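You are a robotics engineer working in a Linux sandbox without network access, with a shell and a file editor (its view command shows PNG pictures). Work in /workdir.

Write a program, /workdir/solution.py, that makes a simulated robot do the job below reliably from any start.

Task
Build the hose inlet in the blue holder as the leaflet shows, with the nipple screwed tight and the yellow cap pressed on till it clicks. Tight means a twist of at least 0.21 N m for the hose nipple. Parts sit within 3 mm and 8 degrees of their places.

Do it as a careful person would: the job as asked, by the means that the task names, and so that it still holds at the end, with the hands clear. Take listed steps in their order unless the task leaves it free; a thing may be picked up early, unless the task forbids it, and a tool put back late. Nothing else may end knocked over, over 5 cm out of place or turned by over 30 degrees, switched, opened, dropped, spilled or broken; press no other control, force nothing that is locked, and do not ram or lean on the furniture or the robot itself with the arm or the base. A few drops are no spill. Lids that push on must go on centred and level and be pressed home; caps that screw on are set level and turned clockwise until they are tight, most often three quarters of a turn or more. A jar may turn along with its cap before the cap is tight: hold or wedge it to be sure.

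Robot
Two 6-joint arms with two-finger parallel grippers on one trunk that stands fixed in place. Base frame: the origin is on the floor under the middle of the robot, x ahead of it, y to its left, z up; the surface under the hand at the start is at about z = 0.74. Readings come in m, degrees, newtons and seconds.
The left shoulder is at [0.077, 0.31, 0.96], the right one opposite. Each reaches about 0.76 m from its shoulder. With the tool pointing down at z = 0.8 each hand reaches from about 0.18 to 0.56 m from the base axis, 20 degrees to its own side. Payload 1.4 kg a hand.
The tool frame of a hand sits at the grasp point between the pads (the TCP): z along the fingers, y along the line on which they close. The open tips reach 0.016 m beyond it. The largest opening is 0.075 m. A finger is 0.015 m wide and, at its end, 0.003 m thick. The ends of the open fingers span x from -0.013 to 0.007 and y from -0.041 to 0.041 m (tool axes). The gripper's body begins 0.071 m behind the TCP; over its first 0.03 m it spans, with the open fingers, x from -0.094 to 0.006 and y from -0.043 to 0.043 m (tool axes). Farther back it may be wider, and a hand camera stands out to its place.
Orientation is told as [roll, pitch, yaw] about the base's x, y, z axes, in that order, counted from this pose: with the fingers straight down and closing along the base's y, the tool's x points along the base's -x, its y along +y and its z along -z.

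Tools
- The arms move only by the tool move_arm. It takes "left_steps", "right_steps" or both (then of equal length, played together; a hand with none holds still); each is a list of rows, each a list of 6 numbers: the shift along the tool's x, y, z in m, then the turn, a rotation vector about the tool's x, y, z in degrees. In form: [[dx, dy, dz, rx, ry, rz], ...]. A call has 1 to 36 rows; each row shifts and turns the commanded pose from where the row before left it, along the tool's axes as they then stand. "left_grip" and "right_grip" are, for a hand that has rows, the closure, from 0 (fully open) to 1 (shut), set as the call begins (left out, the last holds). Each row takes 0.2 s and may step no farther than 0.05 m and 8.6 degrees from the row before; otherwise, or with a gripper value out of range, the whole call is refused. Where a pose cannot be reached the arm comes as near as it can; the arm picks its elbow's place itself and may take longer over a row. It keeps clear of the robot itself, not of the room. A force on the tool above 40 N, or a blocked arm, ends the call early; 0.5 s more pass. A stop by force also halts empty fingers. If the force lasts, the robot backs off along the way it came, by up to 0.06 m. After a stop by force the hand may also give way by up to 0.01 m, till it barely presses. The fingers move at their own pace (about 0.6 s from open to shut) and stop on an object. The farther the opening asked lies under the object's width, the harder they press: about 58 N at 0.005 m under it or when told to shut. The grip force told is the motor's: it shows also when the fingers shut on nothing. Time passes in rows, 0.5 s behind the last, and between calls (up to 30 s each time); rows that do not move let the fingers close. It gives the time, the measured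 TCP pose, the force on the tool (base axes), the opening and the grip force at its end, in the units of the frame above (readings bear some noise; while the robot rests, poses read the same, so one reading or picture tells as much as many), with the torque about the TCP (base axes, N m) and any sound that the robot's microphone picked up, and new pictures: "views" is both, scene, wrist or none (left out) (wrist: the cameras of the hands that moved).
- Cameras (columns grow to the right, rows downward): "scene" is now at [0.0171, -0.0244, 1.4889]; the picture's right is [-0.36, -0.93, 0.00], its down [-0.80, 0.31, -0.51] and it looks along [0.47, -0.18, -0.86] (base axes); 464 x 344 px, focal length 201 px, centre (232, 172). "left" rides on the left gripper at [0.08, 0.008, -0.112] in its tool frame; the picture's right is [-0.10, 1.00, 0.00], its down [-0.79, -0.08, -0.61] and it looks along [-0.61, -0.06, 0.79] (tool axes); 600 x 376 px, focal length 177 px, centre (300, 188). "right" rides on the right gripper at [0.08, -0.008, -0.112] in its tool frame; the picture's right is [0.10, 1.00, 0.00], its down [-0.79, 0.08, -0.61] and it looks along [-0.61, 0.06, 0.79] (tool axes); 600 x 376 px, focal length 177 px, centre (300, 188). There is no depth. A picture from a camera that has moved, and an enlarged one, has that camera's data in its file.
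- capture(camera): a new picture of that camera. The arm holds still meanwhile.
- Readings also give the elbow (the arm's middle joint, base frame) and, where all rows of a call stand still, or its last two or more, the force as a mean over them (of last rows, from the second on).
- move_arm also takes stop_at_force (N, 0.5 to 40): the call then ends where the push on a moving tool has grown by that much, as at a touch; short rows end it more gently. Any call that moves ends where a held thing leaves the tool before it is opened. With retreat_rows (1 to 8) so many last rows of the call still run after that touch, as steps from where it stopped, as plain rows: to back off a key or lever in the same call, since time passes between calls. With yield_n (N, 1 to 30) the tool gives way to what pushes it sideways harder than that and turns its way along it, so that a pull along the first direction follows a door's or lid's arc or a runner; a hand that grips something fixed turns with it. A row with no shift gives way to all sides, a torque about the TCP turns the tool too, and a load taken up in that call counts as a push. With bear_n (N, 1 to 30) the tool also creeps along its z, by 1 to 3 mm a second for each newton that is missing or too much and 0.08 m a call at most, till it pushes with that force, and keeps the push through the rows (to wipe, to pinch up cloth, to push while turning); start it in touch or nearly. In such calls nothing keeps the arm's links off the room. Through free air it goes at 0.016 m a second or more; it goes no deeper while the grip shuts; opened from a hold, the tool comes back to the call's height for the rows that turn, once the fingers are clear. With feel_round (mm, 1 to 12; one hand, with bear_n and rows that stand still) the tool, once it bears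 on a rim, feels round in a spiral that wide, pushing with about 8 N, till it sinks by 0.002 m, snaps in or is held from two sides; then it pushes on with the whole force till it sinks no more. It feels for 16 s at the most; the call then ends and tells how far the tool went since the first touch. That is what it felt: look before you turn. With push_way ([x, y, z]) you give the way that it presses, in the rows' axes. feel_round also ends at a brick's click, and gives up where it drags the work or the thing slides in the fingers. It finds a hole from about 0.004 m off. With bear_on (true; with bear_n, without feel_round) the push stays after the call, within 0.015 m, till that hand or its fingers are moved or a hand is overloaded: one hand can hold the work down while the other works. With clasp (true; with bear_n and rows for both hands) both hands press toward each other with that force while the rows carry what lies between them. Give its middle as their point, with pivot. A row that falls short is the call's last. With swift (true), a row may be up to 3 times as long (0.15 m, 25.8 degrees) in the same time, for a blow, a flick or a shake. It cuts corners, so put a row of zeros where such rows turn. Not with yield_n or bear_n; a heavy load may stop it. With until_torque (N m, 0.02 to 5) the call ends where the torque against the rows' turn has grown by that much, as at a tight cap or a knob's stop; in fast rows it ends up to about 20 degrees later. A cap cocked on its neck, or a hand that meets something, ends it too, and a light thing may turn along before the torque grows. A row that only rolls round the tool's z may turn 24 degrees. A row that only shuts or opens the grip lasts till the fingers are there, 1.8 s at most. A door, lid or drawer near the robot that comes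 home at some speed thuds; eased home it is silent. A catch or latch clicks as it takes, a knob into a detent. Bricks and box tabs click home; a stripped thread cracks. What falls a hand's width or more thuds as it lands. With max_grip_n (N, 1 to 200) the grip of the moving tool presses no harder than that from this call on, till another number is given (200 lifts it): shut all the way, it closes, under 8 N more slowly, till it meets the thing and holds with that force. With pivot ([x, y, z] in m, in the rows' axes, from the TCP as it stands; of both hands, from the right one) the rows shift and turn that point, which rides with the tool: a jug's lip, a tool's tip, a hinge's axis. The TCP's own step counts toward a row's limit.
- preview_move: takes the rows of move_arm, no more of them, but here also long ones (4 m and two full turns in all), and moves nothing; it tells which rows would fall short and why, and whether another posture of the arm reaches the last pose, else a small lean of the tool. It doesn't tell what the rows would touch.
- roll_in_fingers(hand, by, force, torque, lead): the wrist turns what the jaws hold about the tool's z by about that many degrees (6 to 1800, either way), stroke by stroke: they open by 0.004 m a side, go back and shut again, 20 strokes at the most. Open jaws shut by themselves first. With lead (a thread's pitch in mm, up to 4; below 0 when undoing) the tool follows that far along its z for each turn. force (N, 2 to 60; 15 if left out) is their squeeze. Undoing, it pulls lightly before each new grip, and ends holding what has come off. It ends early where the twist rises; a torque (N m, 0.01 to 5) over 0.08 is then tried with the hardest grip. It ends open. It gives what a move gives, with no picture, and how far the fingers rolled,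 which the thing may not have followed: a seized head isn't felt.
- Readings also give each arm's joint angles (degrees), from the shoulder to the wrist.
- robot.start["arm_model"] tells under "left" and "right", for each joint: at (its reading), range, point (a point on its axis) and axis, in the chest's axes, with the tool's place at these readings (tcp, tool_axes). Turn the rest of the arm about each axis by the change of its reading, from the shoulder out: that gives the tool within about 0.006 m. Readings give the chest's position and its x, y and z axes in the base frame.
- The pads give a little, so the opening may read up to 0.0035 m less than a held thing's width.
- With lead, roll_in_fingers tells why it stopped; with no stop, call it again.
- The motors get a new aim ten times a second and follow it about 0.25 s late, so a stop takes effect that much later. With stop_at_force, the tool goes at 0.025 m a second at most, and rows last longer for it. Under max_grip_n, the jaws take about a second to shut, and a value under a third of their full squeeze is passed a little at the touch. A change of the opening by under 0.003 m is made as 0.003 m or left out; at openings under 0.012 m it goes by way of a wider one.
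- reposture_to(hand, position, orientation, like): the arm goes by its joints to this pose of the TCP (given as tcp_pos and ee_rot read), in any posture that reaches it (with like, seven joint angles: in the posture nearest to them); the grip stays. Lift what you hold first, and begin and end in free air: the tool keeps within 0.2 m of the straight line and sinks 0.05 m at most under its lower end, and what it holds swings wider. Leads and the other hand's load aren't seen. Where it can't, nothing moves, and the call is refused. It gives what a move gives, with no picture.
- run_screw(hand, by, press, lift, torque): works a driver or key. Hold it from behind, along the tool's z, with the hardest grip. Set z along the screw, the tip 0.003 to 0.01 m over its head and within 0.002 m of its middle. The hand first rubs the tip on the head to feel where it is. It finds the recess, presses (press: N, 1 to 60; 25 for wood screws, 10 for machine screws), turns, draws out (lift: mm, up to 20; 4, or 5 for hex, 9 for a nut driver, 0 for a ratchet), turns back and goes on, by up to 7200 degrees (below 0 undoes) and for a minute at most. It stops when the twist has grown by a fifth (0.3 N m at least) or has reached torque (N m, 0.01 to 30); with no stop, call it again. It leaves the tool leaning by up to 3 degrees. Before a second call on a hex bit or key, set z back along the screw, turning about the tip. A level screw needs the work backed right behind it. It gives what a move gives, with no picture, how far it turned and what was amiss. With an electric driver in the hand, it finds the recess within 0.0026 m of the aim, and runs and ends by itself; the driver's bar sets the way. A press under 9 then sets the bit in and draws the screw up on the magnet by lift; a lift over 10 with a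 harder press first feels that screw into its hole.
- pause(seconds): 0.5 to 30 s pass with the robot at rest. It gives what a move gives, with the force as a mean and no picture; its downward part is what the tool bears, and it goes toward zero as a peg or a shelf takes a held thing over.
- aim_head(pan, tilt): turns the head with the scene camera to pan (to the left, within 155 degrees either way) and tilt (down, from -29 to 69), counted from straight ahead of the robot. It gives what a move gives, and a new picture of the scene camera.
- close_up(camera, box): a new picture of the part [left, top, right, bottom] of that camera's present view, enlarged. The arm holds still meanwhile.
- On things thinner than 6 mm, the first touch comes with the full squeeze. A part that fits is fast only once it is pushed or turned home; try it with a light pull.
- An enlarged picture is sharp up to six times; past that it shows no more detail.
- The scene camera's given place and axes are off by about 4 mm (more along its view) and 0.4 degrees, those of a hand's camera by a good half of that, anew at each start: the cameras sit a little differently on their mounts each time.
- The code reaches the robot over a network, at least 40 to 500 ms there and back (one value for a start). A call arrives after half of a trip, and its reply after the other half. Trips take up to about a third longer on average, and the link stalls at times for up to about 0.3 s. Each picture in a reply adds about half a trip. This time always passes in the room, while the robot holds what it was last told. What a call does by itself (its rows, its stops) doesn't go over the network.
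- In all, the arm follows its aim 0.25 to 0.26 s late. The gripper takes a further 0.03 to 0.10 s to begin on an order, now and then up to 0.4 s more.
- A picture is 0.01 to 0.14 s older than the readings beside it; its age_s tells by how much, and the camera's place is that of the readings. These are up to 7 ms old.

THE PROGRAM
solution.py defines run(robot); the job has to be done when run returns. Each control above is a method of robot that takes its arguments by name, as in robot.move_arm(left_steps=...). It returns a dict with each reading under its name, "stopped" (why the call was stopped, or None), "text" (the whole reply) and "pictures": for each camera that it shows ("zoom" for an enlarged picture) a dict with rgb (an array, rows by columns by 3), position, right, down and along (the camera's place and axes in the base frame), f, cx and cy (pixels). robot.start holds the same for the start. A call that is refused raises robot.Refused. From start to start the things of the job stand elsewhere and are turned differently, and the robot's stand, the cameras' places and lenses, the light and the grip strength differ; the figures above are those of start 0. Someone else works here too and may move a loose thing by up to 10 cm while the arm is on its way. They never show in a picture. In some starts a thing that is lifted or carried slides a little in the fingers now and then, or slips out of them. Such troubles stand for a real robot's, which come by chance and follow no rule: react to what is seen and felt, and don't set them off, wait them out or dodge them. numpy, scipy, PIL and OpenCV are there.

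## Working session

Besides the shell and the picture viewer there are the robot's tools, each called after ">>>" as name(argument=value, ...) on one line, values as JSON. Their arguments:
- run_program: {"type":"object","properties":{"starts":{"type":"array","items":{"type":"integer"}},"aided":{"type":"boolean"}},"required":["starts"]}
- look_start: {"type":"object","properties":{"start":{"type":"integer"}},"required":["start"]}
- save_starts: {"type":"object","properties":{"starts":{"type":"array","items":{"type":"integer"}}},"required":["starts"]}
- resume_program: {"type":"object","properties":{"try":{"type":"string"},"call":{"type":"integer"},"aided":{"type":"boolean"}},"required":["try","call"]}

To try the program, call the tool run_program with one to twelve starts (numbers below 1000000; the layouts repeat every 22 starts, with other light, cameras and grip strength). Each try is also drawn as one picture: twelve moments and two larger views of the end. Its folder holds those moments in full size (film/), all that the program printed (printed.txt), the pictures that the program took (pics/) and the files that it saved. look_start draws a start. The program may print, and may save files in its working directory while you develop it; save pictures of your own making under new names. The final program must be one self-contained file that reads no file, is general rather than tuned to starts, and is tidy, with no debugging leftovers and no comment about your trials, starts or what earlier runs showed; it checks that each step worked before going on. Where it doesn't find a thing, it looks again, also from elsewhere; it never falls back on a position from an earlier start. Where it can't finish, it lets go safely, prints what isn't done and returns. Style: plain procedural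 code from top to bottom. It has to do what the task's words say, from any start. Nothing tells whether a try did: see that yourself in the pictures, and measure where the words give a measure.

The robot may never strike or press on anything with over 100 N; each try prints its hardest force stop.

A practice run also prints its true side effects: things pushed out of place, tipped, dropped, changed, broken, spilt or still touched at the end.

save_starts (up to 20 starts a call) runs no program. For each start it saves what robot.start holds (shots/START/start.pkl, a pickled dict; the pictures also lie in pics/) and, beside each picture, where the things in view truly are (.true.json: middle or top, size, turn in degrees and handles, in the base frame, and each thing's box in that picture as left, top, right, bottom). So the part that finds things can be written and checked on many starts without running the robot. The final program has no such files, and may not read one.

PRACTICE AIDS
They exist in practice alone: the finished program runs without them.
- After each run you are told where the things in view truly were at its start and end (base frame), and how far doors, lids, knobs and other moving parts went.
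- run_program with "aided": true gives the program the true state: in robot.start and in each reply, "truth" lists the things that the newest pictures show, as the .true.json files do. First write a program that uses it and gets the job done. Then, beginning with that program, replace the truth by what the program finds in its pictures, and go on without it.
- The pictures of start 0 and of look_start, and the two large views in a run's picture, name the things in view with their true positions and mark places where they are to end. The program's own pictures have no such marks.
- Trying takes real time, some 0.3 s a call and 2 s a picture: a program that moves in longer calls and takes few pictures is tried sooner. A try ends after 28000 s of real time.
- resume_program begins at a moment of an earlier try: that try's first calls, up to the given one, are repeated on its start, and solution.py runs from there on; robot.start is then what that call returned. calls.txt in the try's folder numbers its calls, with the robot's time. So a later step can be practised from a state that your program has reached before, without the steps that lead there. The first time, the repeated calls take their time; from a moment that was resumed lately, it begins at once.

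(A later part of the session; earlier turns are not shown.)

```bash
cd /workdir && cat src/60_motion.py src/85_fastening.py src/90_main.py
```

```text
# ---------------------------------------------------------------- moving

def rows_through(aim, poses):
    """The rows of move_arm that lead through the poses, rounded as the robot takes them, and where they end."""
    rows = []
    for pose in poses:
        step = offset(inv(aim) @ pose, np.eye(4))
        move, rotation = step[:3].round(4), np.degrees(step[3:]).round(2)
        rows.append([*move.tolist(), *rotation.tolist()])
        aim = aim @ nudged(np.eye(4), np.r_[move, np.radians(rotation)])
    return rows, aim


def straight(start, end, pace=0.012):
    change = offset(end, start)
    count = int(max(norm(change[:3]) / pace, np.degrees(norm(change[3:])) / 6)) + 1
    return [nudged(start, change * (k + 1) / count) for k in range(count)]


def by_joints(hand, start, end, pace=0.025):
    """Tool poses on the way from one set of joint angles to another."""
    count = 1
    while True:
        poses = tool_pose(hand, np.linspace(start, end, count + 1))
        steps = inv(poses[:-1]) @ poses[1:]
        cosines = (np.trace(steps[:, :3, :3], axis1=1, axis2=2) - 1) / 2
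        if norm(steps[:, :3, 3], axis=1).max() < pace and cosines.min() > np.cos(np.radians(7)):
            return list(poses[1:])
        count += 1 + count // 8


def halted(reply):
    return bool(reply['stopped']) or 'out of reach' in reply['text']


def play(hand, poses, **options):
    """Commands the poses (as the motors count them) in turn, and notices if a held part is lost."""
    while poses:
        rows, aim = rows_through(S['aim'][hand], tool_pose(hand, joints_for(hand, np.array(poses[:36]))))
        try:
            reply = S['robot'].move_arm(**{hand + '_steps': rows}, **options)
        except S['robot'].Refused as refusal:
            raise Trouble(str(refusal))
        S['aim'][hand], poses = aim, poses[36:]
        if halted(note(reply)):
            S['aim'][hand] = S['read'][hand]
            break
    if hand in S['held'] and not holding(hand):
        name, pose = S['held'].pop(hand)
        S['last'][name] = carry(true_tool(hand) @ pose, middle(name))
        raise Slip('the ' + name + ' slipped from the fingers')
    return reply


def holding(hand):
    return -0.006 < S['gap'][hand] - S['width'] < 0.003


def as_read(hand, pose):
    return tool_pose(hand, read_joints(hand, pose))


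def travel(hand, goal):
    """Takes the hand through the air to the goal, by a detour where things are in the way."""
    for _ in range(3):
        # An arm that was blocked may have dropped its command without telling.
        if norm(offset(S['aim'][hand], S['read'][hand])[:3]) > 0.025:
            S['aim'][hand] = S['read'][hand]
        start = true_tool(hand)
        best = -np.inf, None
        for up, back in ((0, 0), (0.03, 0), (0.06, 0.02), (0.03, 0.07), (0.1, 0.06), (0.06, 0.14), (0.15, 0.15)):
            stops = [shift(*(up * Z + back * carry(turn(Z, heading(pose[:3, 3] - shoulder(hand))), -X))) @ pose
                     for pose in (start, goal)]
            stops = np.array([start] + stops * bool(up) + [goal])
            joints = np.clip(read_joints(hand, stops), LOWEST + 1, HIGHEST - 1)
            path = np.array([pose for a, b in zip(joints, joints[1:]) for pose in by_joints(hand, a, b)])
            truly = arm_shift(hand) @ tool_pose(hand, joints_for(hand, path) + joint_error(hand))
            room = np.minimum(*clearance(hand, np.r_[[start], truly], S['gap'][hand], load=S['held'].get(hand)))
            spare = room.min() - min(0.018, room[0] - 0.002, room[-1] - 0.002)
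            best = best_of([best, (spare, list(path))])
            if spare >= 0:
                break
        if best[0] < -0.014:
            raise Trouble('there is no free way for the ' + hand + ' hand')
        reply = play(hand, straight(S['aim'][hand], best[1][0], 0.03) + best[1][1:])
        if not reply['stopped'] and norm(offset(goal, true_tool(hand))[:3]) < 0.02:
            return
    raise Trouble('the ' + hand + ' hand does not get where it should')


def is_at(hand, goal, across, along):
    """Whether the tool is at the goal, within these tolerances sideways and in height."""
    miss = offset(goal, true_tool(hand))
    return norm(miss[:2]) < across and abs(miss[2]) < along and norm(miss[3:]) < max(0.02, 20 * across)


def settle(hand, goal, across, along, tries=20):
    """Works the tool onto the goal against the joints' friction; tells whether it got there."""
    first_lead = offset(S['aim'][hand], S['read'][hand])[:3]
    # A lead of the command beyond this means that something is in the way; a stretched arm is softer.
    most_lead = 0.012 * max(1, 2 * norm((goal[:3, 3] - shoulder(hand))[:2])) ** 2
    for _ in range(tries):
        if is_at(hand, goal, across, along):
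            return True
        miss = offset(goal, true_tool(hand))
        if is_at(hand, goal, 0.001, 0.002) or norm(miss[3:]) < 0.02 and is_at(hand, goal, 0.002, 0.003):
            # The last bit is made with the wrist, whose joints stick least.
            aside = miss[:3] * [0.5, 0.5, 0]
            change = np.r_[aside + Z * 0.5 * miss[2] * (abs(miss[2]) > 0.7 * along), np.cross(aside, Z) / 0.2]
        else:
            change = miss * max(0.6, 1 - 0.0015 / norm(miss[:3]))
        reply = play(hand, straight(S['aim'][hand], nudged(S['aim'][hand], change), 0.005))
        if halted(reply) or norm(offset(S['aim'][hand], S['read'][hand])[:3] - first_lead) > most_lead:
            break
    return is_at(hand, goal, across, along)


def rise(hand, height):
    """Lifts the tool straight up, as far as it reaches."""
    while leeway(hand, shift(z=height) @ true_tool(hand)) < 1 and height > 0.015:
        height -= 0.005
    start = true_tool(hand)
    settle(hand, shift(z=min(height, 0.008)) @ start, 0.003, 0.003, 2)
    settle(hand, shift(z=height) @ start, 0.004, 0.004, 1)


def pressing(hand, tool, force):
    """The command under which the soft joints push the finger tips straight down with this force."""
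    q = read_joints(hand, tool)
    levers = (carry(tool_pose(hand, q + 0.001 * np.eye(6)), [TIP])[:, 0, 2]
              - carry(tool_pose(hand, q), TIP)[2]) / np.radians(0.001)
    return tool_pose(hand, q - force * levers / STIFFNESS)


def bear_down(hand, tool, forces, depth):
    """Presses down at this pose with each force in turn, until a cap clicks or the tool has sunk that deep."""
    lead = offset(S['aim'][hand], S['read'][hand]) * [1, 1, 0, 0, 0, 0]
    for force in forces:
        command = pressing(hand, tool, force)
        reply = play(hand, straight(S['aim'][hand], nudged(command, lead), 0.004))
        astray = offset(true_tool(hand), tool) - BENDING * offset(command, pressing(hand, tool, 0))
        trace_press(hand, force, astray)
        if S['clicked'] or halted(reply) or norm(astray[:2]) > 0.006 or astray[2] < -depth:
            break
        lead[:2] -= 0.4 * astray[:2]
    if not halted(reply):
        play(hand, straight(S['aim'][hand], as_read(hand, tool), 0.006))


def set_gap(hand, gap, force=200):
    closure = float(np.clip(1 - gap / 0.075, 0, 1))
    return play(hand, [S['aim'][hand]], **{hand + '_grip': closure}, max_grip_n=force)


def parking(hand):
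    return hand_pose((0.2, 0.55 * SIDE[hand], 0.97), 45 * SIDE[hand])


def park(but=None):
    for hand in SIDE:
        if hand != but and norm(offset(parking(hand), true_tool(hand))[:3]) > 0.05:
            travel(hand, parking(hand))


def viewpoint(hand, point, yaw, tilt, back, out=0.0):
    """A free tool pose that looks at the point, as near to the wanted one as the arm can reach."""
    azimuth = heading(point - shoulder(hand))
    poses = np.array([hand_pose(point, azimuth + yaw * (1 - more / 60), tilt + more) @ shift(out, 0, -back - farther)
                      for farther in (0, 0.03, 0.07) for more in range(0, 45, 5)])
    usable = (leeway(hand, poses) > 4) & (np.minimum(*clearance(hand, poses, S['gap'][hand])) > 0.015)
    return poses[usable][0] if usable.any() else None


def overlook(point, elevation, distance, bearing=0):
    """Brings a hand's camera to look at the point from about that elevation and bearing.

    Returns the hand, or None if neither can do so.
    """
    hands = sorted(SIDE, key=lambda hand: norm(point - shoulder(hand)) + 0.2 * norm(point - true_tool(hand)[:3, 3]))
    for lower, farther in ((0, 0), (0, 0.04), (8, 0.02), (16, 0.04), (24, 0.08)):
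        for hand in hands:
            azimuth = heading(point - shoulder(hand))
            mount = true_mount(hand)
            poses = np.array([turn(Z, azimuth) @ turn(Y, -pitch) @ turn(X, lean) @ DOWN @ turn(Z, roll)
                              for pitch in range(-10, 51, 10) for lean in (-25, 0, 25) for roll in range(-90, 91, 30)])
            sight = carry(turn(Z, azimuth + bearing) @ turn(Y, elevation - lower), -X) * (distance + farther)
            poses[:, :3, 3] = point + sight - poses[:, :3, :3] @ mount[:3, 3]
            seen = carry(inv(poses @ mount), [point])[:, 0]
            slant = seen[:, :2] / np.maximum(seen[:, 2:], 1e-3)
            poses = poses[(abs(slant[:, 0]) < 0.9) & (abs(slant[:, 1] + 0.3) < 0.42) & (leeway(hand, poses) > 5)]
            if len(poses):
                room, height = clearance(hand, poses, S['gap'][hand])
                poses = poses[(room > 0.02) & (height > 0.06)]
            if len(poses):
                park(but=hand)
                travel(hand, poses[norm(joints_for(hand, poses) - S['joints'][hand], axis=1).argmin()])
                return hand
    return None


def calibrate(hand):
    """Looks at the holder from several postures, which tells the errors of the arm's joints."""
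    sightings, fingers = 0, False
    for yaw, tilt, back, out in ((0, 15, 0.1, 0.06), (75, 20, 0.08, 0.04), (30, 35, 0.07, 0),
                                 (-75, 20, 0.08, 0.04), (-20, 0, 0.08, 0.09)):
        goal = viewpoint(hand, carry(holder_pose(), [0, 0, 0.02]), yaw, tilt, back, out)
        if goal is not None:
            travel(hand, goal)
            fingers = fingers or sight_fingers(hand)
            sightings += sight_holder(hand, rough=sightings < 2)
    park()
    if sightings < 3 or not fingers:
        raise Trouble('the ' + hand + ' arm could not be calibrated')


# ---------------------------------------------------------------- screwing and pressing

TIGHT = 0.38
THREAD_DEPTH = 0.0075


def swing(hand, grip, start, end, lead=np.zeros(6), step=6):
    """Turns the tool about the inlet's axis, clockwise as the angle grows. Returns the twist that it meets."""
    angles = np.linspace(start, end, int(abs(end - start) / step) + 2)
    poses = [nudged(as_read(hand, floor() @ turn(Z, -angle) @ grip), lead) for angle in angles]
    reply = play(hand, straight(S['aim'][hand], poses[0]) + poses[1:])
    if halted(reply):
        raise Trouble('the hand was stopped while turning')
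    return reply[hand + '_moment'][2]


def stroke(hand, grip, angles, push, step, limit=np.inf):
    """Turns what the fingers hold through the angles, keeping to its axis, unless the twist reaches the limit.

    Returns the twists that were read.
    """
    lead, twists = np.r_[0, 0, -push, 0, 0, 0], []
    for start, end in zip(angles, angles[1:]):
        twists.append(swing(hand, grip, start, end, lead, step))
        goal = floor() @ turn(Z, -end) @ grip
        lead[:2] = np.clip(lead[:2] + 0.5 * offset(goal, true_tool(hand))[:2], -0.006, 0.006)
        trace_twist(hand, goal)
        if np.mean(twists[-2:]) > limit and len(twists) > 1 or abs(S['gap'][hand] - S['width']) > 0.003:
            break
    relax(hand)
    return twists


def nipple_yaw():
    return heading(S['built']['nipple'][:3, 0])


def run_down():
    """Screws the nipple in by its barb, which slips in the fingers before the thread could strip.

    Returns the twist that the hand reads while the nipple runs freely.
    """
    S['width'], first_depth = 0.0127, depth_of('nipple')
    hand, first, reach = inlet_grip(SOCKET_HEIGHT - first_depth + 0.038, PAD, 0.026, np.arange(0, 360, 10), 150)
    # The hexagon repeats every 60 degrees, so only other strokes show whether it has followed.
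    sweep = max(angle for angle in (30, 40, 80, 90, 100, 140, 150) if angle <= reach)
    approach(hand, first, 0.026)
    settle(hand, as_it_leans(first), 0.002, 0.002)
    expected, twists = 0, []
    for _ in range(2200 // sweep):
        if not (sight_holder(hand) and sight_fitted(hand, 'nipple')):
            raise Trouble('the nipple does not stand straight in the socket')
        behind = abs(wrapped(nipple_yaw() - expected, 60))
        trace_note('depth', depth_of('nipple'), 'behind', behind)
        if twists and behind > 12 and depth_of('nipple') > THREAD_DEPTH:
            let_go(hand, 0.02)
            return np.median(twists)
        grip = shift(z=first_depth - depth_of('nipple')) @ first
        settle(hand, floor() @ grip, 0.001, 0.0015, 6)
        set_gap(hand, 0, 35)
        twists += stroke(hand, grip, np.linspace(0, sweep, sweep // 35 + 2), 0.003, 6)
        expected = nipple_yaw() - sweep
        set_gap(hand, 0.026)
        swing(hand, grip, sweep, 0)
    raise Trouble('the nipple does not run down its thread')


def tighten(drag):
    """Takes the nipple by its hexagon and turns it until the twist has grown by TIGHT over the drag."""
    S['width'] = 0.026
    for _ in range(8):
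        yaw = nipple_yaw()
        hand, grip, sweep = inlet_grip(SOCKET_HEIGHT - depth_of('nipple') + 0.02, PAD, 0.042,
                                       yaw + np.arange(30, 360, 60), 60)
        approach(hand, grip, 0.042)
        settle(hand, shift(z=0.012) @ as_it_leans(grip), 0.002, 0.002)
        if not (sight_holder(hand) and sight_fitted(hand, 'nipple')):
            raise Trouble('the hexagon is not to be seen')
        grip = turn(Z, wrapped(nipple_yaw() - yaw, 60)) @ grip
        settle(hand, floor() @ grip, 0.0007, 0.001, 10)
        set_gap(hand, 0)
        trace_state('hex', hand, floor() @ grip)
        twists = [0, 0]
        if abs(S['gap'][hand] - 0.0254) < 0.0015:
            twists = stroke(hand, grip, np.arange(0, sweep - 5, 2), 0.001, 1, drag + TIGHT)
        set_gap(hand, 0.042)
        sight_fitted(hand, 'nipple')
        rise(hand, 0.05)
        if np.mean(twists[-2:]) > drag + TIGHT:
            print('The nipple is tightened to about %.2f N m.' % (np.mean(twists[-2:]) - drag))
            return
    raise Trouble('the nipple does not get tight')


def screw():
    tighten(run_down())


def press():
    """Presses the cap down with the shut finger tips until it clicks, easing off between ever harder pushes."""
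    if S['clicked']:
        return
    S['width'] = 0
    height = SOCKET_HEIGHT - depth_of('nipple') + NIPPLE_LENGTH - depth_of('cap') + 0.021
    hand, grip, _ = inlet_grip(height, TIP, 0, SPINS)
    approach(hand, grip, 0)
    settle(hand, shift(z=0.012) @ as_it_leans(grip), 0.002, 0.002)
    for most in (18, 18, 24, 30):
        if sight_holder(hand) and not S['clicked']:
            settle(hand, shift(z=0.004) @ floor() @ grip, 0.001, 0.002)
            bear_down(hand, floor() @ grip, range(0, most + 1, 2), 0.015)
            settle(hand, shift(z=0.012) @ floor() @ grip, 0.002, 0.002, 6)
            note(S['robot'].pause(seconds=3))
    rise(hand, 0.025)
    if not S['clicked']:
        raise Trouble('the cap has not clicked')


def fasten(name, action):
    """Puts the part in, makes it fast and checks its seat once more, trying again after each setback."""
    done = S['clicked'] = False
    for _ in range(6):
        install(name)
        if done:
            return
        try:
            action()
            done = True
        except Trouble as trouble:
            recover(trouble)
    raise Trouble('the ' + name + ' could not be made fast')


# ---------------------------------------------------------------- the job

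def prepare(robot):
    S.update(robot=robot, lens=dict(robot.start['pictures']), things={}, last={}, held={}, built={},
             failed=[], trying=None, width=0, jogs=0, clicked=False)
    start_calibration(robot.start)
    for hand in SIDE:
        play(hand, by_joints(hand, joints_for(hand, S['aim'][hand]), joints_for(hand, parking(hand)), 0.04))
    find_fixtures()
    survey_all()
    for hand in SIDE:
        calibrate(hand)
    survey_all()


def run(robot):
    steps = [('elbow into the holder', lambda: install('elbow')),
             ('strainer into the elbow', lambda: install('strainer')),
             ('gasket onto the strainer', lambda: install('gasket')),
             ('nipple screwed tight', lambda: fasten('nipple', screw)),
             ('cap pressed on', lambda: fasten('cap', press))]
    try:
        prepare(robot)
        make_room()
        while steps:
            steps[0][1]()
            print('Done:', steps.pop(0)[0])
            trace_save(steps)
    except (Trouble, Impasse) as trouble:
        print('Given up:', trouble)
        print('Not done:', ', '.join(words for words, _ in steps))
    try:
        park()
    except Trouble as trouble:
        print('The hands are not parked:', trouble)
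```

```bash
cd /workdir && cat src/55_finding.py && cat dev/heldtest.py && cat dev/ed.py && cat dev/mk.sh dev/res.sh
```

```text
# ---------------------------------------------------------------- finding things

# These parts are not round, and mirror their surroundings so that their outlines have gaps.
BRASS = 'elbow', 'nipple'
# The things that are left out when a picture is searched for a colour, since they show it too.
MISTAKEN_FOR = {'yellow': ('elbow', 'nipple', 'cap'), 'dark': ('elbow', 'nipple', 'cap')}


def on_bench(points):
    return (abs(points[..., 0] - 0.52) < 0.36) & (abs(points[..., 1] + 0.03) < 0.6)


def supports(view, name, uv, above):
    """The places on which a thing may rest whose point that far above its foot is at this pixel, the highest first."""
    tops = [('holder', 0.008, 0.055, 0.038), ('board', 0.01, 0.083, 0.028), ('holder', 0.02, 0.012, 0.012),
            ('holder', 0.032, 0.02, 0.02)]
    if name == 'gasket':
        tops.append(('board', 0.02, 0.005, 0.005))
    if 'elbow' in S['built']:
        tops.append(('holder', 0.1 if 'nipple' in S['built'] else 0.059, 0.012, 0.012))
    known = everything()
    places, bench = [], True
    for other, height, length, width in tops:
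        if other in known and name != 'board':
            x, y, _ = on_plane(view, uv, TABLE + height + above)
            inset = ([length, width] - abs(carry(inv(known[other]), [x, y, TABLE])[:2])).min()
            bench &= inset < 0.012
            places = [(x, y, TABLE + height)] + places if inset > -0.004 else places
    x, y, _ = on_plane(view, uv, TABLE + above)
    return places[:1 if view['camera'] == 'scene' else 3] + [(x, y, TABLE)] * int(bench)


def stands_level(name, pose):
    return abs(pose[2, :3] if name == 'elbow' else pose[2, 2:3]).max() > 0.999


def doubt_of(name, pose):
    """How far a resting thing may be from its guess; one that is not level may lean on something."""
    lean = 0.7 if stands_level(name, pose) else 7
    return doubt_about(pose, (10, 10, 3), (lean, lean, 12), shift(*carry(pose, middle(name))))


def credible(view, name, pose, covers):
    """Whether a fitted pose leaves enough of the thing in sight, and keeps it out of the holder's walls."""
    shown, whole = (sum(len(patch[1]) for patch in outline(view, SHAPES[name], pose, hiding))
                    for hiding in (covers, ()))
    room = distance_to('holder', holder_pose(), np.vstack(solids_at(name, pose))).min()
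    return shown > 0.3 * whole and room > -0.0035


def find(view, name, ways):
    """Searches the whole picture for a thing at rest in one of these ways. Returns (quality, pose) pairs."""
    size = np.array(view['rgb'].shape[1::-1])
    found = []
    for colour, solids, _ in SHAPES[name][:2]:
        covers = [solid for other, pose in everything().items() if other != name for solid in solids_at(other, pose)
                  if other == 'leaflet' or colour == 'grey' or other in MISTAKEN_FOR.get(colour, ())]
        covers += [] if view['camera'] == 'scene' else hand_solids(view['camera'])
        covers = [solid for solid in covers if carry(inv(view['eye']), solid)[:, 2].min() > 0.02]
        mask = colour_mask(view, colour, covers)
        _, _, boxes, centres = cv2.connectedComponentsWithStats((mask > 0.5).astype(np.uint8))
        span = np.ptp(np.vstack(solids), axis=0)
        guesses = []
        for (left, top, width, height, area), uv in zip(boxes[1:], centres[1:]):
            point = on_plane(view, uv, TABLE + 0.01)
            pixel = carry(inv(view['eye']), point)[2] / view['f']
            cut_off = min(left, top, *(size - [left + width, top + height])) < 8
            if cut_off or not on_bench(point) or not 0.12 < area * pixel ** 2 / (span[1] * span.max()) < 6:
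                continue
            for place in supports(view, name, uv, min(np.vstack(solids)[:, 2].mean(), 0.013)):
                poses = [pose for lean in ways for pose in resting(name, lean, place, yaws_of(name, lean))
                         if not faces_away(view, solids, pose)]
                if poses:
                    guesses += match(view, mask, solids, poses, 0.008 + 0.3 * max(width, height) * pixel)[:8]
        for score, guess in sorted(guesses, key=lambda result: -result[0])[:10]:
            uv = project(view, np.vstack(solids_at(name, guess)))
            if score > 0.35 and uv.min() > 0 and (uv < size).all():
                hiding = covers_for(view, name, guess)
                reaches = NARROW if np.ptp(uv, axis=0).max() < 80 else MEDIUM
                pose, quality, _ = fit(view, SHAPES[name], guess, doubt_of(name, guess), hiding, reaches)
                if credible(view, name, pose, hiding):
                    # A round part looks alike in two leans, of which the upright one is likelier.
                    quality = 0.6 * quality + 0.4 * score + 0.03 * (name not in BRASS and guess[2, 2] > 0.999)
                    found.append((quality, pose))
    return found


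def find_fixtures():
    """Turns the head to the bench and finds the leaflet and the holder."""
    for pan, tilt in ((-3, 58), (-20, 50), (15, 50)):
        picture = note(S['robot'].aim_head(pan=pan, tilt=tilt))['pictures']['scene']
        S['lens']['scene'], S['head'] = picture, told_eye(picture)
        view = look('scene', np.array([0.65, -0.05, 0.8]), 0.9)
        mask = colour_mask(view, 'white', [])
        place = 0.68, -0.05, TABLE
        for radius in (0.3, 0.06):
            poses = shift(*place) @ turn(Z, np.arange(-125, -54, 5))
            score, pose = match(view, mask, SHAPES['leaflet'][0][1], poses, radius)[0]
            place = pose[:3, 3]
        doubt = doubt_about(pose, (20, 20, 1), (0.5, 0.5, 5))
        S['things']['leaflet'] = fit(view, SHAPES['leaflet'], pose, doubt)[0]
        trace('leaflet', view, SHAPES['leaflet'], S['things']['leaflet'], (), score)
        mask = colour_mask(view, 'blue', solids_at('leaflet', S['things']['leaflet']))
        pose = match(view, mask, [NEST], [shift(0.5, -0.05, TABLE) @ turn(Z, -90)], 0.4)[0][1]
        S['state'][SLOT['holder']] = pose[0, 3], pose[1, 3], -90
        if score > 0.3 and sight_holder('scene', rough=True):
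            return
    raise Trouble('the holder and the leaflet were not found')


def survey(names, width=0.2):
    """Looks for the things with the head's camera, first where they were last seen, then all over the bench.

    Returns the best guess at each of them as (quality, pose).
    """
    before = {name: S['things'].pop(name) for name in names if name in S['things']}
    last = [carry(pose, middle(name)) for name, pose in before.items()]
    grid = [np.array([x, y, TABLE]) for x in (0.55, 0.39, 0.71, 0.24) for y in np.arange(-0.59, 0.5, 0.18)]
    grid.sort(key=lambda point: norm((point[:2] - [0.47, -0.05]) * [2, 1]))
    best = {name: (0.0, None) for name in names}
    seen = []
    for point in last + grid:
        wanted = [name for name in names if name not in S['things']]
        if not wanted:
            break
        if any(norm(point - other) < 0.07 for other in seen):
            continue
        seen.append(point)
        view = look('scene', point, width)
        for name in wanted:
            best[name] = best_of([best[name]] + find(view, name, LEANS[name]))
            if best[name][0] > 0.72:
                S['things'][name] = best[name][1]
                trace(name, view, SHAPES[name], best[name][1], (), best[name][0])
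    S['things'] = {**before, **S['things']}
    return best


def survey_all():
    survey(['board'], 0.55)
    return survey([name for name in ORDER if name not in S['built']])


import sys; sys.path.insert(0,'/workdir/dev')
from heldview import *
import sol
H=[g for g in pickle.load(open('/tmp/held.pkl','rb')) if g['view'] is not None and (g['q']<0.66 or g['ch'] is not None and norm(g['ch'][:3])>2.5) and g['what'][5:] in sys.argv[1:]]
ims=[]
for g in H:
    name=g['what'][5:]
    held=g['prev'] if g['prev'] is not None else g['held']
    S.clear(); S['held']={'h':(name,held)}
    sol.true_tool=lambda h: g['tool']; sol.look=lambda *a: g['view']; sol.covers_for=lambda *a: g['covers']
    R={}
    sol.trace=lambda what,view,shape,pose,covers,q,ch: R.update(pose=pose,q=q,ch=ch)
    t=time.process_time(); ok=sight_held('h')
    print(g['run'],g['n'],name,'%.2f -> %.2f'%(g['q'],R['q']),ok,None if g['ch'] is None else g['ch'].round(0),(R['ch']*MMDEG).round(0),'%.1fs'%(time.process_time()-t))
    if abs(R['q']-g['q'])>0.05: ims.append(tile(g,R['pose'],'%.2f'%R['q']))
if ims: sheet(ims[:30])
def sub(path, old, new):
    path='/workdir/'+path
    s=open(path).read(); assert s.count(old)==1, (path, old, s.count(old)); open(path,'w').write(s.replace(old,new))
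def redef(path, name, new):
    """replace a whole top-level function"""
    import re
    path='/workdir/'+path
    s=open(path).read(); a=s.index('def '+name+'('); m=re.search(r'\n\n\n(?=\S)', s[a:]); b=a+m.start() if m else len(s.rstrip('\n'))
    open(path,'w').write(s[:a]+new.strip('\n')+s[b:])
cd /workdir; cat src/*.py dev/tools.py > dev/sol.py; cat src/*.py dev/tools.py ${1:-dev/wrap.py} > solution.py; python -m pyflakes solution.py 2>/dev/null | head
# usage: sh dev/res.sh RUN K   -> solution.py goes on from state K (steps left) of that run
cat > dev/_res.py <<EOT
def rest(robot):
    resume(robot, '$1/state_$2.pkl')
    steps = [('elbow', lambda: install('elbow')), ('strainer', lambda: install('strainer')), ('gasket', lambda: install('gasket')),
             ('nipple', lambda: fasten('nipple', screw)), ('cap', lambda: fasten('cap', press))][5-$2:]
    try:
        while steps:
            steps[0][1]()
            print('Done:', steps.pop(0)[0]); trace_save(steps)
    except (Trouble, Impasse) as t: print('Given up:', t)
    park()
def run(robot):
    dev_run(robot, rest)
EOT
sh dev/mk.sh dev/_res.py
```

```bash
cd /workdir && cat src/50_calibration.py && cat dev/tools.py dev/wrap.py | head -150
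```

```text
# ---------------------------------------------------------------- calibration
# One Kalman filter holds the holder's place, the error of each camera's mount, a shift of each
# arm and, for each joint, a fixed error and a small one (play) that changes when the joint moves.

SLOT = {'holder': slice(0, 3), 'scene': slice(3, 9),
        'left mount': slice(9, 15), 'left shift': slice(15, 18),
        'left fixed': slice(18, 24), 'left play': slice(24, 30),
        'right mount': slice(30, 36), 'right shift': slice(36, 39),
        'right fixed': slice(39, 45), 'right play': slice(45, 51)}
STATES = 51
PLAY = np.array([0.13, 0.1, 0.12, 0.18, 0.18, 0.18])


def start_calibration(start):
    arm = np.r_[spread(2.5, 0.25), 0.003, 0.003, 0.003, 0.6, 0.6, 0.8, 3.0, 2.0, 2.0, PLAY]
    S['state'] = np.zeros(STATES)
    S['covariance'] = np.diag(np.r_[1.0, 1.0, 90.0, spread(5, 0.4), arm, arm] ** 2)
    S.update(read={}, aim={}, joints={}, gap={}, mount={}, bracket={})
    note(start)
    for hand in SIDE:
        S['mount'][hand] = S['bracket'][hand] = inv(S['read'][hand]) @ told_eye(start['pictures'][hand])
        S['aim'][hand] = S['read'][hand]
        # The joints' errors turn the hand far more than they shift it: the arm's shift makes up for them.
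        q = joints_for(hand, hand_pose((0.35, 0.3 * SIDE[hand], 0.9), 0))
        coupling = np.eye(STATES)
        coupling[SLOT[hand + ' shift'], SLOT[hand + ' fixed']] = (
            tool_pose(hand, q) - tool_pose(hand, q + np.eye(6)))[:, :3, 3].T
        S['covariance'] = coupling @ S['covariance'] @ coupling.T


def note(reply):
    """Keeps the readings of a reply."""
    S['reply'] = reply
    heard = ' '.join(line for line in reply['text'].split('\n') if line.startswith('heard'))
    S['clicked'] |= 'snap' in heard or 'click' in heard
    for hand in SIDE:
        q = np.delete(reply[hand + '_joint angles'], 2)
        kept, loose = np.ones(STATES), SLOT[hand + ' play']
        kept[loose] = np.exp(-np.maximum(abs(q - S['joints'].get(hand, q)) - 0.1, 0) / 8)
        S['state'] *= kept
        S['covariance'] *= np.outer(kept, kept)
        S['covariance'][loose, loose] += np.diag(PLAY ** 2 * (1 - kept[loose] ** 2))
        roll, pitch, yaw = reply[hand + '_ee_rot']
        S['read'][hand] = shift(*reply[hand + '_tcp_pos']) @ turn(Z, yaw) @ turn(Y, pitch) @ turn(X, roll) @ DOWN
        S['joints'][hand] = q
        S['gap'][hand] = reply[hand + '_finger_gap']
    return reply


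def told_eye(picture):
    eye = shift(*picture['position'])
    eye[:3, :3] = Rotation.from_matrix(np.array([picture[k] for k in ('right', 'down', 'along')]).T).as_matrix()
    return eye


def joint_error(hand, state=None):
    state = S['state'] if state is None else state
    return state[SLOT[hand + ' fixed']] + state[SLOT[hand + ' play']]


def arm_shift(hand, state=None):
    return shift(*(S['state'] if state is None else state)[SLOT[hand + ' shift']])


def true_tool(hand, state=None):
    q = S['joints'][hand]
    moved = arm_shift(hand, state) @ tool_pose(hand, q + joint_error(hand, state))
    return moved @ inv(tool_pose(hand, q)) @ S['read'][hand]


def read_joints(hand, pose):
    """What the motors read when the tool truly has this pose."""
    return joints_for(hand, inv(arm_shift(hand)) @ pose) - joint_error(hand)


def true_mount(hand, state=None):
    return nudged(S['mount'][hand], (S['state'] if state is None else state)[SLOT[hand + ' mount']])


def true_eye(camera, state=None):
    if camera == 'scene':
        return nudged(S['head'], (S['state'] if state is None else state)[SLOT['scene']])
    return true_tool(camera, state) @ true_mount(camera, state)


def holder_pose(state=None):
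    x, y, yaw = (S['state'] if state is None else state)[SLOT['holder']]
    return shift(x, y, TABLE) @ turn(Z, yaw)


def learn(mismatch, information, least_noise):
    """Updates the filter so that mismatch(state), a measured pose against its model, vanishes."""
    noise = inv(information + 1e-3 * np.eye(6)) + np.diag(least_noise ** 2)
    before, covariance = S['state'], S['covariance']
    state = before
    for _ in range(2):
        miss = mismatch(state)
        slope = np.array([mismatch(state + 1e-5 * axis) - miss for axis in np.eye(STATES)]).T / 1e-5
        gain = covariance @ slope.T @ inv(slope @ covariance @ slope.T + noise)
        state = before - gain @ (miss + slope @ (before - state))
    keep = np.eye(STATES) - gain @ slope
    S['state'], S['covariance'] = state, keep @ covariance @ keep.T + gain @ noise @ gain.T


# ---------------------------------------------------------------- looking

def look(camera, point, width):
    """An enlarged picture that shows about width metres around the point."""
    lens = dict(S['lens'][camera], eye=true_eye(camera))
    size = np.array(lens['rgb'].shape[1::-1])
    depth = max(carry(inv(lens['eye']), point)[2], 0.03)
    box = size * np.clip(lens['f'] * width / depth / size[1], 1 / 6, 1)
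    corner = np.clip(project(lens, point) - box / 2, 0, size - box)
    reply = S['robot'].close_up(camera=camera, box=[int(round(v)) for v in np.r_[corner, corner + box]])
    view = dict(reply['pictures']['zoom'], camera=camera)
    if camera != 'scene':
        # The place that is told with a picture is steadier than the tool's reading.
        told, bracket = told_eye(view), S['bracket'][camera]
        S['bracket'][camera] = nudged(bracket, 0.35 * offset(inv(S['read'][camera]) @ told, bracket))
        S['read'][camera] = told @ inv(S['bracket'][camera])
    view['eye'] = true_eye(camera)
    return view


def hand_solids(hand, but=None):
    """What of the hand, and in it, may hide things from a camera."""
    solids = finger_solids(S['gap'][hand]) + [GRIPPER_BODY]
    if hand in S['held'] and S['held'][hand][0] != but:
        name, pose = S['held'][hand]
        solids += solids_at(name, pose)
    return [carry(true_tool(hand), solid) for solid in solids]


def everything():
    """The poses of all things that are known and not in a hand."""
    inlet = {name: holder_pose() @ pose for name, pose in S['built'].items()}
    return {'holder': holder_pose(), **inlet, **S['things']}


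def covers_for(view, name, pose, skip=()):
    """The solids that may hide a thing with this pose from the camera, or blur its outline."""
    covers = [] if view['camera'] == 'scene' else hand_solids(view['camera'], name)
    point, bottom = carry(pose, middle(name)), np.vstack(solids_at(name, pose))[:, 2].min()
    sight = (point - view['eye'][:3, 3]) * [1, 1, 0]
    for other, place in everything().items():
        blends = SHAPES[name][0][0] in ('grey', SHAPES[other][0][0])
        for solid in solids_at(other, place) if other != name and other not in skip else []:
            in_front = (solid.mean(0) - point) @ sight < 0 and solid[:, 2].max() > bottom + 0.002
            if (blends or in_front) and carry(inv(view['eye']), solid)[:, 2].min() > 0.02:
                covers.append(solid)
    return covers


def sight_holder(camera, rough=False):
    """Corrects the calibration by a picture of the holder; tells whether it was seen."""
    guess = holder_pose()
    view = look(camera, carry(guess, [0, 0, 0.015]), 0.17 if rough else 0.125)
    covers = [] if camera == 'scene' else hand_solids(camera)
    covers += [solid for name, pose in S['built'].items() for solid in solids_at(name, guess @ pose)]
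    if rough:
        guess = match(view, colour_mask(view, 'blue', covers), [NEST], [guess], 0.05)[0][1]
    reaches = WIDE if rough else MEDIUM
    pose, quality, information = fit(view, SHAPES['holder'], guess, doubt_about(guess, 10, 5), covers, reaches)
    trace('holder', view, SHAPES['holder'], pose, covers, quality, offset(pose, holder_pose()))
    if quality < 0.6:
        return not rough and sight_holder(camera, rough=True)
    seen = inv(view['eye']) @ pose
    learn(lambda state: offset(true_eye(camera, state) @ seen, holder_pose(state)), information, spread(0.1, 0.06))
    return True


def sight_fingers(hand):
    """Finds where the hand's camera sits by the outline of the open fingers."""
    view = look(hand, carry(true_tool(hand), [0, 0, -0.008]), 0.1)
    view['eye'] = true_mount(hand)
    shape = [('black', finger_solids(S['gap'][hand]), [block((-95, 20), (-90, 90), (-120, -50))])]
    pose, quality, information = fit(view, shape, np.eye(4), doubt_about(np.eye(4), 3, 0.3), (), WIDE)
    trace('fingers', view, shape, pose, (), quality, offset(pose, np.eye(4)))
    if quality < 0.7:
        return False
    seen = inv(view['eye']) @ pose
    learn(lambda state: offset(true_mount(hand, state) @ seen, np.eye(4)), information, spread(0.15, 0.15))
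    return True




# ---- development only
import pickle, sys, time
np.set_printoptions(precision=3, suppress=True, linewidth=200)
MMDEG = np.array([1e3, 1e3, 1e3, 57.3, 57.3, 57.3])
DEV = dict(log=[], n=0, save=True, cap=1100, fitcap=330)
_print = print
def print(*a):
    caller = sys._getframe(1).f_code.co_name
    if 'robot' in S:
        with open('trace.txt', 'a') as f: _print(*a, file=f)
    if 'robot' not in S or not (caller.startswith('trace') or caller in ('g', 'save_state')): _print(*a)
def trace(what, view, shape, pose, covers, quality, change=None):
    DEV['n'] += 1
    print(f"  [{DEV['n']}] c{len(DEV['log'])} {what} {view['camera']} q={quality:.2f}", '' if change is None else (change*MMDEG).round(1))
    if not DEV['save']: return
    img = view['rgb'].copy()
    for _, _, places, _ in outline(view, shape, pose, covers):
        for u, v in places: img[int(v), int(u)] = (255, 0, 255)
    cv2.putText(img, f"{DEV['n']} {what} {quality:.2f}", (4, 16), 0, 0.55, (255, 255, 0), 1)
    cv2.imwrite(f"fit_{DEV['n']:03d}.jpg", img[..., ::-1], [cv2.IMWRITE_JPEG_QUALITY, 92])
    DEV.setdefault('fits', []).append(dict(n=DEV['n'], what=what, view=dict(view), pose=pose, covers=list(covers), q=quality, call=len(DEV['log']),
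        tool=None if view['camera']=='scene' else true_tool(view['camera']), holder=holder_pose()))
class Log:
    def __init__(s, robot):
        s.r = robot; s.start = robot.start; s.Refused = robot.Refused
    def __getattr__(s, n):
        f = getattr(s.r, n)
        def g(**k):
            if len(DEV['log']) > DEV['cap'] or DEV['n'] > DEV['fitcap']: raise RuntimeError('dev cap')
            r = f(**k)
            DEV['log'].append((n, k, {a: b for a, b in r.items() if a != 'pictures'}))
            odd = [l for l in r['text'].split('\n') if not l.startswith(('t:', 'left_', 'right_', 'chest', 'head pan', 'stops so far')) and 'times; it has' not in l and 'joints allow' not in l]
            if odd or r['stopped']: print(f"  c{len(DEV['log'])} {n} !!", (r['stopped'] or '')[:90], [o[:120] for o in odd if not o.startswith('stopped')])
            return r
        return g
def dev_run(robot, main):
    t = time.process_time()
    try: main(Log(robot))
    finally:
        print('cpu', round(time.process_time() - t, 1))
        pickle.dump(dict(log=DEV['log'], fits=DEV.get('fits'), extra=DEV.get('extra'), S={k: v for k, v in S.items() if k != 'robot'}), open('log.pkl', 'wb'))
def trace_plan(name, total, n, station, grip, rank, a, b):
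    print(f"  plan {name} cost {total:.1f} st {station}/{n} rank {rank} slant {np.degrees(np.arctan2(-grip[2,0],-grip[2,2])):.0f} from {a[:3,3].round(3)} tilt {angle_between(a[:3,2],-Z):.0f} to {b[:3,3].round(3)} tilt {angle_between(b[:3,2],-Z):.0f}")
def trace_note(*a):
    print(f"c{len(DEV['log'])} NOTE", *[x.round(4) if isinstance(x,np.ndarray) else round(x,4) if isinstance(x,float) else x for x in a])
def trace_state(what, hand, goal):
    r = DEV['log'][-1][2] if 'left_wrist_force' in DEV['log'][-1][2] else [l[2] for l in DEV['log'] if 'left_wrist_force' in l[2]][-1]
    print(f"  c{len(DEV['log'])} {what}: off {(offset(true_tool(hand), goal)*MMDEG).round(1)} lead {(offset(S['aim'][hand], S['read'][hand])*MMDEG).round(1)} F {r[hand+'_wrist_force']} M {r[hand+'_moment']} gap {S['gap'][hand]} grip {r[hand+'_gripper_force']}")
def save_state(tag):
    pickle.dump({k: v for k, v in S.items() if k != 'robot'}, open(f'state_{tag}.pkl', 'wb')); print('STATE', tag, 'call', len(DEV['log']))
def resume(robot, path):
    S.clear(); S.update(pickle.load(open('/workdir/runs/' + path, 'rb'))); S['robot'] = robot; S.setdefault('clicked', False); S.setdefault('jogs', 0); S.setdefault('bracket', dict(S['mount']))
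def trace_socket(name, view, shows, ring, outside):
    DEV['n'] += 1
    print(f"  [{DEV['n']}] c{len(DEV['log'])} socket {name} ring {shows[ring].mean():.2f} outside {shows[outside].mean():.3f}")
    img = view['rgb'].copy(); k = np.ones((3, 3), np.uint8)
    for m, c in ((ring, (255, 0, 255)), (outside, (0, 255, 255)), (shows, (255, 255, 255))):
        m = m.astype(np.uint8); img[(m - cv2.erode(m, k)) > 0] = c
    cv2.putText(img, f"{DEV['n']} {name} {shows[ring].mean():.2f} {shows[outside].mean():.3f}", (4, 16), 0, 0.55, (255, 255, 0), 1)
    cv2.imwrite(f"fit_{DEV['n']:03d}.jpg", img[..., ::-1], [cv2.IMWRITE_JPEG_QUALITY, 92])
    DEV.setdefault('extra', []).append((name, dict(view), built('elbow') @ shift(z=SOCKET_HEIGHT), DEV['n']))
def trace_twist(hand, goal):
    o = offset(true_tool(hand), goal) * MMDEG
    print(f"    tw M {S['reply'][hand+'_moment'][2]:.2f} off {o[:3].round(1)} lag {o[5]:.1f} gap {S['gap'][hand]}")
def trace_press(hand, force, astray):
    print(f"    pr {force} F {S['reply'][hand+'_wrist_force']} astray {(astray*MMDEG).round(1)}")
def trace_save(steps):
    save_state(str(len(steps)))
def resume_at(robot, run_, K, call):
    """state K of a run, with the commands advanced to that call"""
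    resume(robot, f'{run_}/state_{K}.pkl')
    import re
    first = int(re.search(rf'STATE {K} call (\d+)', open(f'/workdir/runs/{run_}/trace.txt').read()).group(1))
    for n, k, r in pickle.load(open(f'/workdir/runs/{run_}/log.pkl', 'rb'))['log'][first:call]:
        if n == 'move_arm':
            note(r)
            for h in SIDE:
                for row in k.get(h + '_steps', []):
                    S['aim'][h] = S['aim'][h] @ nudged(np.eye(4), np.r_[row[:3], np.radians(row[3:])])
                if h + '_steps' in k and halted(r): S['aim'][h] = S['read'][h]
def truth_of(word):
    r = S['robot'].capture(camera='scene')
    print('TRUTH', [t for t in r.get('truth', []) if word in str(t)][:2])
_run = run
def run(robot):
    dev_run(robot, _run)
    sys.stdout.flush()
```

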